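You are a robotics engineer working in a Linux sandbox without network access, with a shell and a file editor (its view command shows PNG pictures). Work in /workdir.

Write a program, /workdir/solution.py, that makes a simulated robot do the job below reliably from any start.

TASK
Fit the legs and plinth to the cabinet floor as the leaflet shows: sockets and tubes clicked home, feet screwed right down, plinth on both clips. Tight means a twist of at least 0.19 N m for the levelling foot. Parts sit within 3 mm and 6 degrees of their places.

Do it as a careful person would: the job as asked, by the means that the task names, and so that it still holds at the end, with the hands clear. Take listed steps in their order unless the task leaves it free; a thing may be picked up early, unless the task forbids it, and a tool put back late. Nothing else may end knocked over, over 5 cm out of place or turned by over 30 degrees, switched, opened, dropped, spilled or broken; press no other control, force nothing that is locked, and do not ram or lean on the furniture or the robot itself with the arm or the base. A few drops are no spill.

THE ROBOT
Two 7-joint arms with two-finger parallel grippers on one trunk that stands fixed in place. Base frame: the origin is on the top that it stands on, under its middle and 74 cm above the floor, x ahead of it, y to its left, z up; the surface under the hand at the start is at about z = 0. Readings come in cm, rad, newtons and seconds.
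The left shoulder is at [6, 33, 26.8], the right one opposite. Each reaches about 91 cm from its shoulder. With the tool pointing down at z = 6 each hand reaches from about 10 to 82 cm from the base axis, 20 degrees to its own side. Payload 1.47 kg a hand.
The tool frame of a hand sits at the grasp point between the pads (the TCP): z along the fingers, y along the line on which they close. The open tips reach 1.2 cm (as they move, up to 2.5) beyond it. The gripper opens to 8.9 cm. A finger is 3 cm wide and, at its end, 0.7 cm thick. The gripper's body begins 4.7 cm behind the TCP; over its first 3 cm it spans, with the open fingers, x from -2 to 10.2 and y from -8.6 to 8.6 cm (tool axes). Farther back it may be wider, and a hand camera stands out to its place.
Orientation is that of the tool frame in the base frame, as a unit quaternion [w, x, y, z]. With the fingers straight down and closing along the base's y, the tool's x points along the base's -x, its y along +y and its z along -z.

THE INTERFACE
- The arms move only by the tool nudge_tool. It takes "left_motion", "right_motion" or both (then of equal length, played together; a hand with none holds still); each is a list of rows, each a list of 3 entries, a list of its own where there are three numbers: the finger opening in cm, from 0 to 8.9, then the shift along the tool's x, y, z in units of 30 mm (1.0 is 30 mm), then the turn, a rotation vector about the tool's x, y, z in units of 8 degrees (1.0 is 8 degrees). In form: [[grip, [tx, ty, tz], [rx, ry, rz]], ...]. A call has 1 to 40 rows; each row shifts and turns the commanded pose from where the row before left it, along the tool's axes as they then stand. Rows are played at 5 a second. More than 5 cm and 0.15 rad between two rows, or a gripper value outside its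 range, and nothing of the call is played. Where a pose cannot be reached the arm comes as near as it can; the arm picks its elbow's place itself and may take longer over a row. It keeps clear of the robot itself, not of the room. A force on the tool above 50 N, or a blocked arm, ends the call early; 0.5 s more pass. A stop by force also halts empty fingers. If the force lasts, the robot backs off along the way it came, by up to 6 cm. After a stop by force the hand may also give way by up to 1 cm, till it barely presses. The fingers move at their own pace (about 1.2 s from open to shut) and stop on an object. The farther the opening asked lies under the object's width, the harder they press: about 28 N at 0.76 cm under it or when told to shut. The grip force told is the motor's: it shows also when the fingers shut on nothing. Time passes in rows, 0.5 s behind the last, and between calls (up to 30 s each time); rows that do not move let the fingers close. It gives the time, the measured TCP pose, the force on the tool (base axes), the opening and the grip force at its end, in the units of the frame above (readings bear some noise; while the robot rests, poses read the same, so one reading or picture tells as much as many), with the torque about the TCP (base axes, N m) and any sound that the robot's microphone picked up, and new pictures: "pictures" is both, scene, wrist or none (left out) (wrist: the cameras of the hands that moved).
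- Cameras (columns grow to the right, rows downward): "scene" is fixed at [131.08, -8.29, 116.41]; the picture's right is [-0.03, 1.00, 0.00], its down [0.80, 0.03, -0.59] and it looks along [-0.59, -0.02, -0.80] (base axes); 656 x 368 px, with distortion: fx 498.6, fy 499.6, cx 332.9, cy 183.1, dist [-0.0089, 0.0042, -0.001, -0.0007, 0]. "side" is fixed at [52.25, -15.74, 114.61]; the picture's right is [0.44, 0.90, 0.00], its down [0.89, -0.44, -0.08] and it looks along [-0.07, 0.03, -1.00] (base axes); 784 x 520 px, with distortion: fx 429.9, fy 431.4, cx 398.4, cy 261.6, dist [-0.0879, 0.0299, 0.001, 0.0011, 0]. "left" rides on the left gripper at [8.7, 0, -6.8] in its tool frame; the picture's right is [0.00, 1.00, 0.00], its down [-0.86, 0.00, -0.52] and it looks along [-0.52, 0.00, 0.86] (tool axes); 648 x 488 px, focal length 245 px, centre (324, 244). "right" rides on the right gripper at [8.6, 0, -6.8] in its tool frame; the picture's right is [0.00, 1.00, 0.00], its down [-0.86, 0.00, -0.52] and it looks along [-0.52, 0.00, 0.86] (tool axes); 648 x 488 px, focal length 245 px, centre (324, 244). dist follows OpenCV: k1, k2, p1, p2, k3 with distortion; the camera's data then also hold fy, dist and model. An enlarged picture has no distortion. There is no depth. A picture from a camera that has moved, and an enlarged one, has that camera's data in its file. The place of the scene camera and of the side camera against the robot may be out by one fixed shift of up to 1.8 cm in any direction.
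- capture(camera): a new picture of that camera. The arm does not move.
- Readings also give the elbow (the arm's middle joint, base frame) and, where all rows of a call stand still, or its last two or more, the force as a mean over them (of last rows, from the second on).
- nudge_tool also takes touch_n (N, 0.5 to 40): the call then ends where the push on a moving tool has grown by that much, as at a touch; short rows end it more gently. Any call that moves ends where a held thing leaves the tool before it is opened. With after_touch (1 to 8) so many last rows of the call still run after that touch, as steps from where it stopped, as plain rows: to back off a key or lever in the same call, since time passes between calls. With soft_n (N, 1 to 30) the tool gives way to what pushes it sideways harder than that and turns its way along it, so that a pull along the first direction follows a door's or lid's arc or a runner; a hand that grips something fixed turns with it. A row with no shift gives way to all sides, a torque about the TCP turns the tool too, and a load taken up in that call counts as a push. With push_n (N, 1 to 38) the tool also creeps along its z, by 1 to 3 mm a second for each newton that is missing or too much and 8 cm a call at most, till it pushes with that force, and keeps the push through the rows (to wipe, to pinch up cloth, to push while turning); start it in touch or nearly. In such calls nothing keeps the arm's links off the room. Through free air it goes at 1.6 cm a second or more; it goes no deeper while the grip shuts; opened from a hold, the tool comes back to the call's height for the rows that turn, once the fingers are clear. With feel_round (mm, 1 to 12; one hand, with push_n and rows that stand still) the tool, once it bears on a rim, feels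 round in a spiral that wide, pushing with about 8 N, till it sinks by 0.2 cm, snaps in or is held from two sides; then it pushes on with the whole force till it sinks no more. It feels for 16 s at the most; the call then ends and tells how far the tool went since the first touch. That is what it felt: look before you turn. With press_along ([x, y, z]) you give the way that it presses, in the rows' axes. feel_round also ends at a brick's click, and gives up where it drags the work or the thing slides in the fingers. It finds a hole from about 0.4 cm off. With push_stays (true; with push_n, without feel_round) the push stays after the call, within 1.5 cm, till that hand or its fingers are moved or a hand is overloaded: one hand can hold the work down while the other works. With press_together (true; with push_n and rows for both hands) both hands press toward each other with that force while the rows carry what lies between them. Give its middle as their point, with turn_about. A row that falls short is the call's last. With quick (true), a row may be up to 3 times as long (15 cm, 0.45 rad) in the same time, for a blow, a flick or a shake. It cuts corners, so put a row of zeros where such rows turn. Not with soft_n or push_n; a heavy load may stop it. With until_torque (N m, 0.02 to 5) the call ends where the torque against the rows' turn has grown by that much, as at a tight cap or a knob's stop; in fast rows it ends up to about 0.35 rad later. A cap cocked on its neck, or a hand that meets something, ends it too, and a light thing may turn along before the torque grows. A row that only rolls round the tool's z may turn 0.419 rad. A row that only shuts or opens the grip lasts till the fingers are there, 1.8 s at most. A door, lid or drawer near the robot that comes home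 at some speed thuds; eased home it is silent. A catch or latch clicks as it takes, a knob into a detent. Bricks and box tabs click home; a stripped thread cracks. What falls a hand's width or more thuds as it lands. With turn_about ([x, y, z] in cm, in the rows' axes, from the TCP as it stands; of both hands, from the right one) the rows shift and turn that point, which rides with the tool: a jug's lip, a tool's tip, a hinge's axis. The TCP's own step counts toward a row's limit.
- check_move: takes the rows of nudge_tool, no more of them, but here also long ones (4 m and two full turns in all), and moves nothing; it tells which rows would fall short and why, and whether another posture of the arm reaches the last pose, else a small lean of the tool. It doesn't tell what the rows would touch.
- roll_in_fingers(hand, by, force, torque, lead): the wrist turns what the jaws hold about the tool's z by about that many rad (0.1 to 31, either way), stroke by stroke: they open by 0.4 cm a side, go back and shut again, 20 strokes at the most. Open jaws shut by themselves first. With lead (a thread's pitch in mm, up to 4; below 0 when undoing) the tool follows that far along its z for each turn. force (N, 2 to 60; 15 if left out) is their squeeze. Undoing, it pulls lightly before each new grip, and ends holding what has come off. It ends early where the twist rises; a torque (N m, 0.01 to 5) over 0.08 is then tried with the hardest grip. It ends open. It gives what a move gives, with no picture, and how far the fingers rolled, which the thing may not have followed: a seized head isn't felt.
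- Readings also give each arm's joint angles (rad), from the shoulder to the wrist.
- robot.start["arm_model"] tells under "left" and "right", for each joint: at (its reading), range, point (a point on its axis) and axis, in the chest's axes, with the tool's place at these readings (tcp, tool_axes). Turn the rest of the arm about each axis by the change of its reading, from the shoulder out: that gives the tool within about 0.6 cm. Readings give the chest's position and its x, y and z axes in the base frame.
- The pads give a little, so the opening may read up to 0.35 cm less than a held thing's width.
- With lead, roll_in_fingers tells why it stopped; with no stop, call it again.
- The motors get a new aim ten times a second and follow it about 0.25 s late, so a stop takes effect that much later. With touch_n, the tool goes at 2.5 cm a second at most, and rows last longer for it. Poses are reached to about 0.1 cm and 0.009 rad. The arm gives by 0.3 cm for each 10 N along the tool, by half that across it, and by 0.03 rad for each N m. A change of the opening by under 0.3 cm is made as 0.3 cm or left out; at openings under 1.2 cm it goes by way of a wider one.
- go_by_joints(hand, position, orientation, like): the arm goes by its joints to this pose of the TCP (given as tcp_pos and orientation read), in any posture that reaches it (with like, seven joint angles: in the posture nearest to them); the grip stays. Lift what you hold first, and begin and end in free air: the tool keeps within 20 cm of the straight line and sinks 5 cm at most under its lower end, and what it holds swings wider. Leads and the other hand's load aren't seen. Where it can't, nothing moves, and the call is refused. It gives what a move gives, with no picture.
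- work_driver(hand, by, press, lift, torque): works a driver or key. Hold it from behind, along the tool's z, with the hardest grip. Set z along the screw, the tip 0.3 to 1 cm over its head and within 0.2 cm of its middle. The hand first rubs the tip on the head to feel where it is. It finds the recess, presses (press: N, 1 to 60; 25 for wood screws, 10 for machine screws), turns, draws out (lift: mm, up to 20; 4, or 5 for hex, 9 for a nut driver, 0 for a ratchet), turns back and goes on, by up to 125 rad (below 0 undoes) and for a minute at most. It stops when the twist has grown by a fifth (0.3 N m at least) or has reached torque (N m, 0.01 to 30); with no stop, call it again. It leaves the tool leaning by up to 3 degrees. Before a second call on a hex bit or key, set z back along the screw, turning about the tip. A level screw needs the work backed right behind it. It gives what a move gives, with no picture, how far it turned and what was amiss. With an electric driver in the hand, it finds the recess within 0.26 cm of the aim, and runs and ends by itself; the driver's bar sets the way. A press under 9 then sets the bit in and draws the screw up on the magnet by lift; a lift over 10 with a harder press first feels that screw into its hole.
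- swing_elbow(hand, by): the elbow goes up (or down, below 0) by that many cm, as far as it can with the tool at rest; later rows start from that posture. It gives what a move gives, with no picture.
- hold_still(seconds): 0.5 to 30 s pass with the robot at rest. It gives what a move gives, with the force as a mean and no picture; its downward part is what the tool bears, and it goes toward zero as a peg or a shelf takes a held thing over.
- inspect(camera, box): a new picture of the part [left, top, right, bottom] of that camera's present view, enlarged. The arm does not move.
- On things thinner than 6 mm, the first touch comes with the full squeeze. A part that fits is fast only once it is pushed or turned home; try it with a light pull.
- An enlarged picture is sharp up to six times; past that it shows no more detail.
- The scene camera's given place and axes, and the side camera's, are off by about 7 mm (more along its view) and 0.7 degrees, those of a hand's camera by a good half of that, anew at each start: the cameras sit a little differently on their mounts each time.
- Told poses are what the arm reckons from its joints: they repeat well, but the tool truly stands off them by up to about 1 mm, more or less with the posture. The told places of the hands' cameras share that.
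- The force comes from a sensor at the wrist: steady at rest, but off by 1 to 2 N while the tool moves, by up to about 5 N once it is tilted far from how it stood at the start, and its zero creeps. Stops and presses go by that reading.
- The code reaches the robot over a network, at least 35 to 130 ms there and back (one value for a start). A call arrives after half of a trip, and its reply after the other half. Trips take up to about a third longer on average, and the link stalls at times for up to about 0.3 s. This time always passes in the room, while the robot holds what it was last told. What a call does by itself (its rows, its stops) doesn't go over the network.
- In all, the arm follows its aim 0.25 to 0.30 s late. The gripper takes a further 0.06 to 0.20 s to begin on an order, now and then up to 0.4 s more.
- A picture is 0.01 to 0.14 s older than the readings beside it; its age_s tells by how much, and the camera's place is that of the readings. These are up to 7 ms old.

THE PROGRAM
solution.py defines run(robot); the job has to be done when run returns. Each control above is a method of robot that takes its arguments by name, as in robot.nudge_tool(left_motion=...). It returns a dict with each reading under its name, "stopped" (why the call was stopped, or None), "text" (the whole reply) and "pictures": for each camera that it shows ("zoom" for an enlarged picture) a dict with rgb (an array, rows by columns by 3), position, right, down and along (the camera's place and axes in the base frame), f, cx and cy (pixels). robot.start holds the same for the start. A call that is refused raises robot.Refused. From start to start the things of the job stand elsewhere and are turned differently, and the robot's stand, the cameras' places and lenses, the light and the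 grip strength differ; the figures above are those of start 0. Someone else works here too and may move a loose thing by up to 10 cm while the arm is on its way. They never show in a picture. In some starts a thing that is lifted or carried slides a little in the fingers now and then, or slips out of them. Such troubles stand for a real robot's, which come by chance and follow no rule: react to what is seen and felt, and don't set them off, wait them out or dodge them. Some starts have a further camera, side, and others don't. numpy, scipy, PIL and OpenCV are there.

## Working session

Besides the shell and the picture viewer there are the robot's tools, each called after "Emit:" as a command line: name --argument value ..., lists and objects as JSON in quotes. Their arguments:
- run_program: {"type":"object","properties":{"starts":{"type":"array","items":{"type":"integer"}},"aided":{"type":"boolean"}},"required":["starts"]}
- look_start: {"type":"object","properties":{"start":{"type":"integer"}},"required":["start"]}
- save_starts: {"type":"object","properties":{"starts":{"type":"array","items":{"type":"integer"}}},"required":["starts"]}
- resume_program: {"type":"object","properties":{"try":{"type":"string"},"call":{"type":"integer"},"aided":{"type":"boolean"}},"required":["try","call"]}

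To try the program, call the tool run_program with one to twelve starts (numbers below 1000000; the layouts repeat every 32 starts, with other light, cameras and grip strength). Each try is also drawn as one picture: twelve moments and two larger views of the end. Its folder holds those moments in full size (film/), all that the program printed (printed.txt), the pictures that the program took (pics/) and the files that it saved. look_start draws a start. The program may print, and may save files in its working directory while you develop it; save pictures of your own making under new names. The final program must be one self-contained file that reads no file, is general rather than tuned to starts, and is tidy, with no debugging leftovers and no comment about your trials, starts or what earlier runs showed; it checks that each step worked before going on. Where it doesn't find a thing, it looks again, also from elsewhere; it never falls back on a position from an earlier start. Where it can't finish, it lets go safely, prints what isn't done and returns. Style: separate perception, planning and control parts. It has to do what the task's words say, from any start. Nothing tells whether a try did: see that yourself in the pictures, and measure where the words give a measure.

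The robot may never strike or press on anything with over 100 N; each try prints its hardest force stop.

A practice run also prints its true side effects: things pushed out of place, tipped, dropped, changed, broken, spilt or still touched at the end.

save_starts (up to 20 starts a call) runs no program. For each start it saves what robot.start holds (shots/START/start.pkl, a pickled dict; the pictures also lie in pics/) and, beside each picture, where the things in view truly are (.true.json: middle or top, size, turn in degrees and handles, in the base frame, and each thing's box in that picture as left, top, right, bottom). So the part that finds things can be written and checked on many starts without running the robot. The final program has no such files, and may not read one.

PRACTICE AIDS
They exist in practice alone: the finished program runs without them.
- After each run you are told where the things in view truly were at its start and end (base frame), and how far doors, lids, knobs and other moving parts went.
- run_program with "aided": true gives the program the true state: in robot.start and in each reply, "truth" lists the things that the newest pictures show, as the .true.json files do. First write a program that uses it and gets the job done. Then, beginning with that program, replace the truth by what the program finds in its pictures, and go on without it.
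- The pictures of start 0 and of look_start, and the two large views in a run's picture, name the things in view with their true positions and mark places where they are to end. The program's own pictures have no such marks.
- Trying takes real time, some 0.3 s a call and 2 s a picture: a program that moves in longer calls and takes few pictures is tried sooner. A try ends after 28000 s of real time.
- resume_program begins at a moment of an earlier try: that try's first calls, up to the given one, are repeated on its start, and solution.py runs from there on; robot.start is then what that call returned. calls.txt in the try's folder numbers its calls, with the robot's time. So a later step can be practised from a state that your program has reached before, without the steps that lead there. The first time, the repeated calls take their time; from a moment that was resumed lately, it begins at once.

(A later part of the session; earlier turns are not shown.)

View /workdir/tmp/m.png

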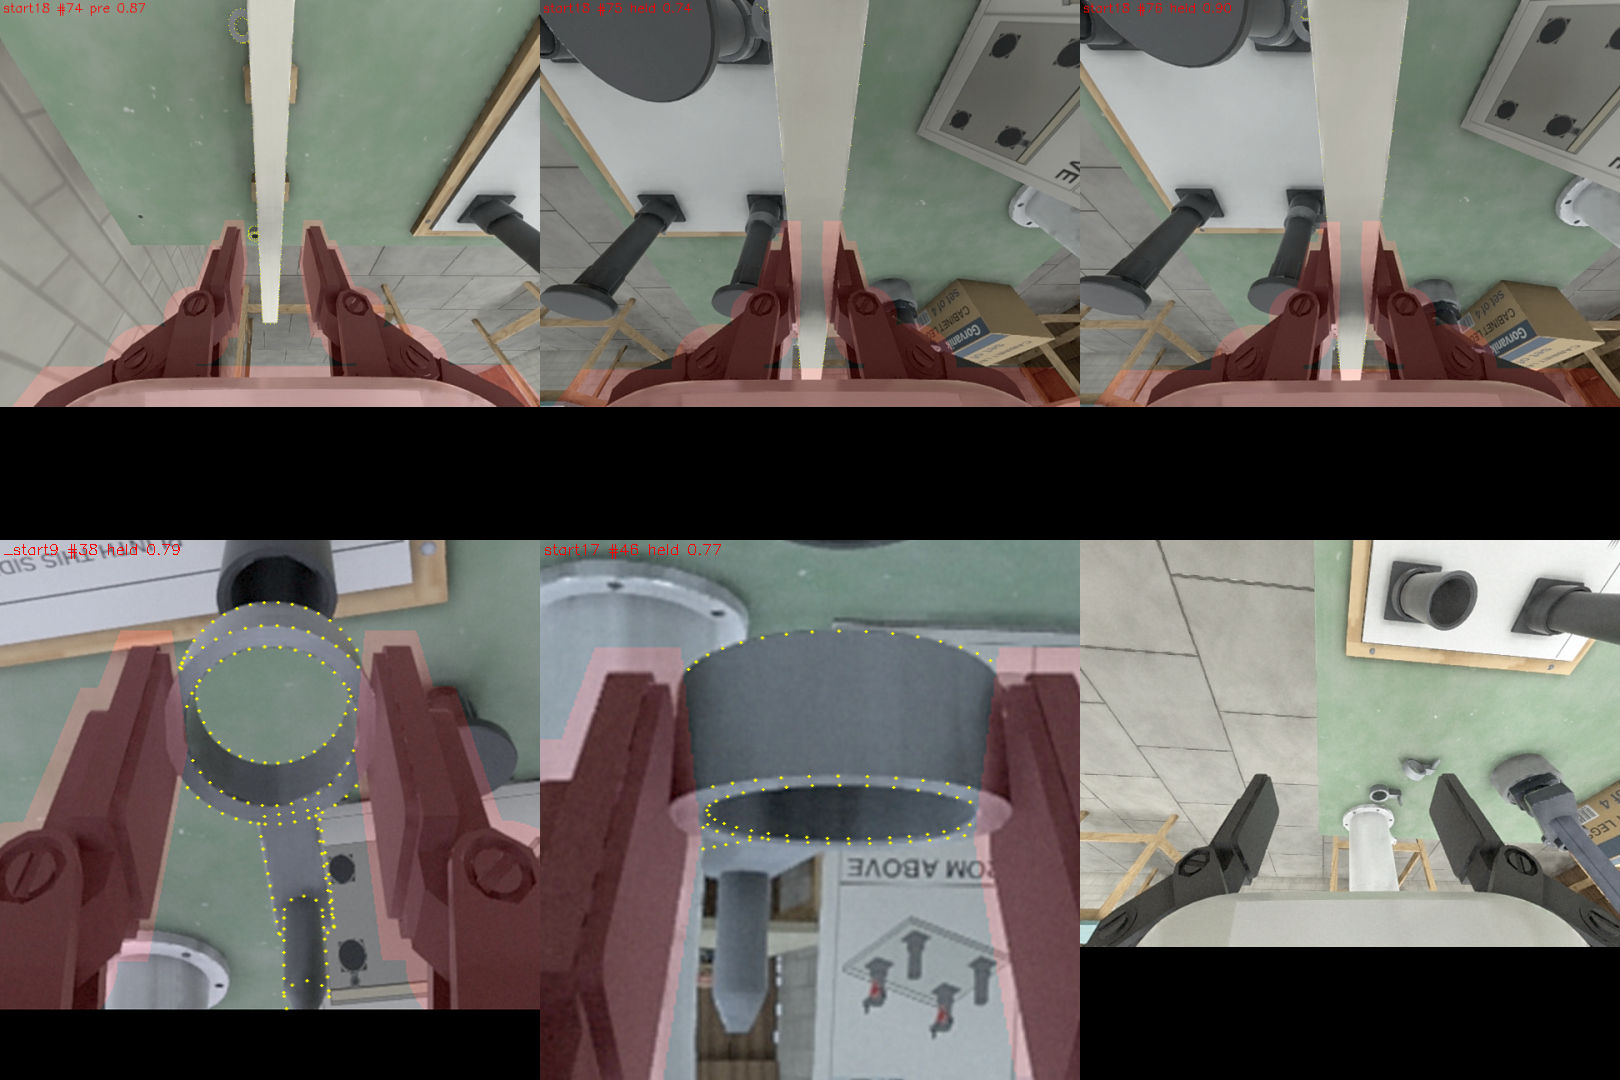

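```bash
cd /workdir && wc -l src/*.py && cat src/p1_base.py
```

```text
    48 src/dbg.py
    36 src/e1.py
    38 src/e2.py
    24 src/e3.py
    31 src/e4.py
    39 src/e5.py
    47 src/e6.py
    34 src/kin0.py
    45 src/kin1.py
    53 src/lib0.py
   346 src/p1_base.py
   168 src/p2a.py
   134 src/p2b.py
   120 src/p2c.py
   175 src/p3a.py
   152 src/p3b.py
   151 src/p4a.py
   559 src/p4b.py
  2200 total
"""Fit four legs and a plinth to a cabinet floor with a two-armed robot.

The file has four parts: the shapes of the things, perception, planning and control.
Lengths are in cm, angles in rad; a pose is a 4 x 4 matrix in the base frame.
"""
import itertools
from contextlib import suppress
from dataclasses import dataclass, field
from functools import cached_property, lru_cache

import cv2
import numpy as np
from scipy import ndimage
from scipy.optimize import least_squares
from scipy.sparse.csgraph import dijkstra
from scipy.spatial.transform import Rotation

# ======================================================================================
# Geometry and the shapes of the things
# ======================================================================================

X, Y, Z = np.eye(3)
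HANDS = ("left", "right")
rad = np.radians


class Setback(Exception):
    """A step did not work out; the message says what was seen or felt."""


class Refusal(Setback):
    """A move cannot be made, and has not been begun."""


def unit(v):
    return v / (np.linalg.norm(v, axis=-1, keepdims=True) + 1e-12)


def pose(position=(0, 0, 0), rotation=np.eye(3)):
    position, rotation = np.asarray(position, float), np.asarray(rotation, float)
    T = np.zeros(np.broadcast_shapes(position.shape[:-1], rotation.shape[:-2]) + (4, 4))
    T[..., :3, :3], T[..., :3, 3], T[..., 3, 3] = rotation, position, 1
    return T


def turn(axis, angle):
    """The pose (or poses, for many angles) that turns about an axis through the origin."""
    angle = np.asarray(angle, float)[..., None, None]
    K = np.cross(np.eye(3), axis)
    return pose(rotation=np.eye(3) + np.sin(angle) * K + (1 - np.cos(angle)) * (K @ K))


def inverse(T):
    Rt = np.swapaxes(T[..., :3, :3], -1, -2)
    return pose(-(Rt @ T[..., :3, 3:])[..., 0], Rt)


def apply(T, points):
    points = np.asarray(points, float)
    if points.ndim == 1:
        return T[..., :3, :3] @ points + T[..., :3, 3]
    return points @ np.swapaxes(T[..., :3, :3], -1, -2) + T[..., None, :3, 3]


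def raised(T, height):
    return pose(np.multiply.outer(height, Z)) @ T


def rotation_between(A, B):
    """The rotation vector from pose A to pose B, in A's axes."""
    return Rotation.from_matrix(A[:3, :3].T @ B[:3, :3]).as_rotvec()


def distance(A, B):
    return np.linalg.norm(A[..., :3, 3] - B[..., :3, 3], axis=-1)


def lean(T):
    """The angle between a pose's z axis and the upright."""
    return np.arccos(np.clip(T[..., 2, 2], -1, 1))


def heading(T):
    return np.arctan2(T[..., 1, 0], T[..., 0, 0])


DOWN = turn(Y, np.pi)


def grid(xs, ys, zs):
    return np.stack(np.meshgrid(xs, ys, zs), axis=-1).reshape(-1, 3).astype(float)


def spaced(low, high, spacing):
    """The middles of equal steps from low to high, each at most `spacing` long."""
    count = int(abs(high - low) / spacing) + 1
    return low + (np.arange(count) + 0.5) * (high - low) / count


@dataclass(frozen=True)
class Prism:
    """An upright box or, if round, an upright cylinder, perhaps with a bore of the given radius."""
    x: tuple
    y: tuple
    z: tuple
    round: bool = False
    bore: float = 0.0
    chamfer: float = 0.0    # by how much the bore widens at its top
    taper: float = 0.0      # by how much the outside narrows at its bottom

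    @cached_property
    def centre(self):
        return np.mean([self.x, self.y, self.z], axis=1)

    @cached_property
    def half(self):
        return np.ptp([self.x, self.y, self.z], axis=1) / 2

    @cached_property
    def vertices(self):
        if self.round:
            return np.vstack([self.rim(self.half[0] / 3)[0] + z * Z for z in self.z])
        return grid(self.x, self.y, self.z)

    @lru_cache(maxsize=None)
    def rim(self, spacing, inset=0.0):
        """Points round the outline at z = 0, and the outline's direction at each."""
        half = np.maximum(self.half - inset, 0.01) * (1, 1, 0)
        if self.round:
            frames = turn(Z, spaced(0, 2 * np.pi, min(spacing / half[0], 2)))
            points, along = frames[:, :3, 0] * half[0], frames[:, :3, 1]
        else:
            sides = [(step * way + side * half * (1 - way), way) for way in (X, Y) for side in (-1, 1)
                     for step in spaced(-half @ way, half @ way, spacing)]
            points, along = np.swapaxes(sides, 0, 1)
        return points + self.centre * (1, 1, 0), along

    def surface(self, spacing, inset=0.0):
        """Points on the side walls, about `spacing` apart."""
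        reach = max(self.half[2] - max(inset, 0), 0)
        heights = self.centre[2] + np.linspace(-reach, reach, int(2 * reach / spacing + 1.7))
        return np.vstack([self.rim(spacing, inset)[0] + z * Z for z in heights])

    def edges(self, eye, spacing):
        """Points on the edges as seen from the eye, hidden ones too, and their directions."""
        (low, high), wall = self.z, self.half[0] - self.bore
        rims = [(0, low + self.taper), (0, high)] + [(self.taper, low)] * bool(self.taper)
        if self.bore:
            rims += [(wall, low), (wall, high - self.chamfer)] + [(wall - self.chamfer, high)] * bool(self.chamfer)
        lines = [(self.rim(spacing, inset)[0] + z * Z, self.rim(spacing, inset)[1]) for inset, z in rims]
        corners = grid(self.x, self.y, [0])
        if self.round:
            sight = (eye - self.centre) * (1, 1, 0)
            aside = np.arccos(min(self.half[0] / np.linalg.norm(sight), 1))
            corners = self.centre * (1, 1, 0) + apply(turn(Z, [-aside, aside]), unit(sight) * self.half[0])
        upright = (corners[:, None] + np.outer(spaced(*self.z, spacing), Z)).reshape(-1, 3)
        return [np.vstack(column) for column in zip(*lines, (upright, 0 * upright + Z))]

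    def depth(self, points, hollow=False):
        """Signed distance of points from the surface; the bore counts only if `hollow`."""
        x, y, z = np.moveaxis(np.abs(points - self.centre), -1, 0)
        if self.round:
            radius = np.sqrt(x * x + y * y)
            side = radius - self.half[0]
            if self.taper:
                side += np.clip(self.z[0] + self.taper - points[..., 2], 0, self.taper)
            if hollow and self.bore:
                widening = np.clip(points[..., 2] - self.z[1] + self.chamfer, 0, self.chamfer)
                side = np.maximum(side, self.bore + widening - radius)
        else:
            side = corner_distance(x - self.half[0], y - self.half[1])
        return corner_distance(side, z - self.half[2])


def corner_distance(a, b):
    return np.where((a > 0) & (b > 0), np.sqrt(a * a + b * b), np.maximum(a, b))


def cylinder(radius, low, high, at=(0, 0), **finish):
    return Prism(*((middle - radius, middle + radius) for middle in at), (low, high), True, **finish)


def block(length, width, low, high):
    return Prism((-length / 2, length / 2), (-width / 2, width / 2), (low, high))


@dataclass(frozen=True, eq=False)
class Shape:
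    """A kind of thing. Its z axis is upright once it is fitted, with z = 0 at its lowest point."""
    name: str
    pieces: tuple
    colour: str = ""
    holds: tuple = ()       # pinches: (piece, height on the axis, distance from the fingertips)
    symmetry: int = 1       # equal turns about z; 0 for a round thing
    rests: tuple = (0,)     # the leans, about x and in degrees, in which it can lie
    band: tuple = (0.3, 11)  # the heights at which it stands out from the table

    @cached_property
    def vertices(self):
        return np.vstack([p.vertices for p in self.pieces])

    @cached_property
    def centre(self):
        return (self.vertices.min(axis=0) + self.vertices.max(axis=0)) / 2

    @cached_property
    def reach(self):
        return np.linalg.norm(self.vertices - self.centre, axis=1).max()

    @cached_property
    def skin(self):
        corners = [p.vertices for p in self.pieces if not p.round]
        return np.vstack(corners + [p.surface(max(1.2, self.reach / 7)) for p in self.pieces])

    def depth(self, points, hollow=False):
        """Signed distance of points (in the shape's own frame) from its surface."""
        return np.min([piece.depth(points, hollow) for piece in self.pieces], axis=0)

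    def lying(self, rest):
        """The pose in which it lies on the table with that lean, its middle over the origin."""
        T = turn(X, rad(rest)) @ pose(-self.centre)
        return raised(T, -apply(T, self.vertices)[:, 2].min())


@dataclass(eq=False)
class Thing:
    shape: Shape
    pose: np.ndarray

    @property
    def centre(self):
        return apply(self.pose, self.shape.centre)

    def depth(self, points, hollow=False):
        return self.shape.depth(apply(inverse(self.pose), points), hollow)


PANEL_TOP = 1.8
STATIONS = np.array([(10, 6), (-10, 6), (10, -9), (-10, -9)], float)    # the first two face the plinth
PEGS = np.array([(1.4, 1.4), (-1.4, 1.4), (-1.4, -1.4), (1.4, -1.4)])
HOLES = np.c_[(STATIONS[:, None] + PEGS).reshape(-1, 2), np.full(16, PANEL_TOP)]
HOLE_RADIUS = 0.43
RACK_FLOOR = 0.4
PIN_OUT, EYE_OUT = 4.25, 1.89     # from the leg's axis to the clip's pin, and on to the plinth's middle

SOCKET = Shape("socket", (cylinder(2.04, 1.5, 4.1, bore=1.62, chamfer=0.18), block(4.95, 4.95, 0.95, 1.5),
                          *(cylinder(0.4, 0, 0.95, tuple(at)) for at in PEGS)),
               "dark", ((0, 3.1, 1.3), (0, 3.5, 0.9), (0, 3.7, 0.5)), 4, (0, 100, 180))
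TUBE = Shape("tube", (cylinder(1.555, 0, 10.4, bore=1.21, chamfer=0.155, taper=0.14),),
             "dark", tuple((0, height, depth) for depth in (1.4, 0.6, 0.3, -0.2) for height in (6, 7.3, 8.6, 4.4, 3, 1.6)), 0, (0, 90))
CLIP = Shape("clip", (cylinder(2.07, 0, 1.57, bore=1.66), Prism((-0.58, 0.58), (1.9, 4.82), (0, 1.5)),
                      cylinder(0.4, 1.5, 3.45, (0, PIN_OUT))),
             "grey", ((0, 1.3, 0.55),), 1, (0, 160))
BY_THE_PIN = (2, 2.6, 0.5), (2, 2.6, 0.1)
FOOT = Shape("foot", (cylinder(2.79, 4.3, 4.9), cylinder(1.68, 1.54, 4.3), cylinder(1.12, 0, 1.54)),
             "dark", ((0, 4.6, 1.2), (0, 4.6, 0.6)), 0, (0, 68, 180))
PLINTH = Shape("plinth", (block(29.8, 1.6, 0, 14.2), *(cylinder(0.85, 5, 6, (x, -EYE_OUT), bore=0.47) for x in (-10, 10))),
               "white", ((0, 12.4, 1.8),), band=(13.2, 14.2))
SMALL = (SOCKET, TUBE, CLIP, FOOT)
RACK = Shape("rack", tuple(Prism((4.5 * side, 7.5 * side), (-2.4, 2.4), (0, 2.5)) for side in (-1, 1)))
PANEL = Shape("panel", (block(30, 27, 0, PANEL_TOP), block(33.4, 30.4, 0, 1.4)))
LEAFLET = Shape("leaflet", (Prism((-21, 21), (0, 1), (0, 30)), Prism((-20.6, 20.6), (1, 6), (12, 26))),
                "any", rests=(-30,), band=(0.3, 5))
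MAST = Shape("mast", (cylinder(6.5, 0, 14), Prism((-30, 4), (-4.5, 4.5), (0, 110))))
BEHIND = Shape("things behind the mast", (Prism((-50, -5), (-25, 0), (0, 20)),))
COLUMN = Shape("column", (cylinder(6.6, 0, 18.5),))

HOLE_GROUP = Shape("holes", tuple(cylinder(HOLE_RADIUS, -0.01, 0, tuple(at)) for at in PEGS))

# In the panel's frame: the part of the table that is searched, and what lies beyond its far end.
BENCH = (-66, -26), (62, 62)
BEYOND = Shape("room", (Prism((-90, -62), (-70, 70), (0, 100)),))
UNSEEN = Shape("unseen things", (Prism((30, 120), (-90, 90), (0, 27)),))


@dataclass(frozen=True)
class Seat:
    """Heights of a part's lowest point as it is fitted."""
    mouth: float    # where it begins to enter
    rest: float     # how far it sinks without force
    home: float

    @property
    def stroke(self):
        return self.mouth + 3 - self.rest


SEATS = {SOCKET: Seat(1.8, 1.0, 0.9), TUBE: Seat(5.0, 2.5, 2.4), CLIP: Seat(12.8, 5.3, 5.0),
         FOOT: Seat(12.8, 12.3, 11.4), PLINTH: Seat(3.8, 1.8, 1.8)}      # in the leaflet's order
THREAD_PITCH = 0.3
TIGHT = 0.28        # N m

FULL_OPEN = 8.9


def tip_reach(gap):
    """How far the fingertips reach beyond the TCP: the fingers swing on parallel links."""
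    return np.sqrt(5.5 ** 2 - (3.55 - (FULL_OPEN - gap) / 2) ** 2) - 3.0


@lru_cache(maxsize=None)
def finger_pieces(gap):
    tip, pieces = tip_reach(gap), []
    for side in (-1, 1):
        face, pad, back = side * (gap / 2 + np.array([0, 0.7, 1.35]))
        pieces += [Prism((-1.5, 1.5), (face, pad), (tip - 4.1, tip)),
                   Prism((-0.8, 0.8), (pad, back), (tip - 4.3, tip - 0.85))]
    return pieces


def knuckle_balls(gap):
    tip = tip_reach(gap)
    links = [(-0.7, 1.2, -4.7, 1.0), (0.7, 1.2, -4.7, 1.0), (0, 2.4, -6.1, 1.35), (0, 3.3, -7.8, 1.3)]
    return np.array([(x, side * (gap / 2 + y), tip + z, r) for side in (-1, 1) for x, y, z, r in links])


PALM = Prism((-2.5, 2.5), (-5.2, 5.2), (-9, -4.7))

# Balls (x, y, z, radius) that wrap the robot with some room to spare.
PALM_BALLS = np.array(
    [(x, y, -5.9, 1.3) for x in (-1.2, 1.2) for y in (-4.2, -2.1, 0, 2.1, 4.2)]
    + [(0, y, -8.2, 3.0) for y in (-2.8, 0, 2.8)]
    + [(0, -1.8, -12, 3.7), (0, 1.8, -12, 3.7), (0, 0, -16.5, 5.0), (-4, 0, -10, 2.8),
       (4.6, 0, -11.6, 1.8), (6.8, 0, -10, 1.8), (9.3, 0, -8, 2.9)])
UPPER_ARM_BALLS = np.array([(0, 0, 0, 6.5), (0, 7, 0, 5.4), (0, 7, 5, 5.4), (0, 7, 10, 5.4),
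                            (0, 0, 8, 5.8), (0, 0, 11, 5.8), (0, 0, 15, 5.9), (0, 0, 20, 5.9)])
FOREARM_BALLS = np.array([(0, -6.5, 0, 5.8), (0, 2.5, 0, 5.8), (-7, -6.5, 4, 5.8),
                          (-7.75, 0, 6, 6), (-7.75, 0, 14, 5.6), (-7.75, 0, 22, 5.8), (-7.75, -5, 27, 4.5)])
WRIST_BALLS = np.array([(0, -5, 0, 5.8), (0, 3.5, 0, 5.8), (-7.6, 0, -3, 6), (-7.6, 0, 3, 5.3)])


def as_balls(points):
    return np.c_[points, np.zeros(len(points))]


@lru_cache(maxsize=None)
def hand_balls(gap):
    points = np.vstack([(*p.vertices, *p.surface(1.3)) for p in finger_pieces(gap)])
    return np.vstack([as_balls(points), knuckle_balls(gap), PALM_BALLS])


def carry(T, balls):
    """Balls given in the frame T (or a stack of frames), in the base frame."""
    centres = apply(T, balls[:, :3])
    return np.concatenate([centres, np.broadcast_to(balls[:, 3:], centres.shape[:-1] + (1,))], axis=-1)
```

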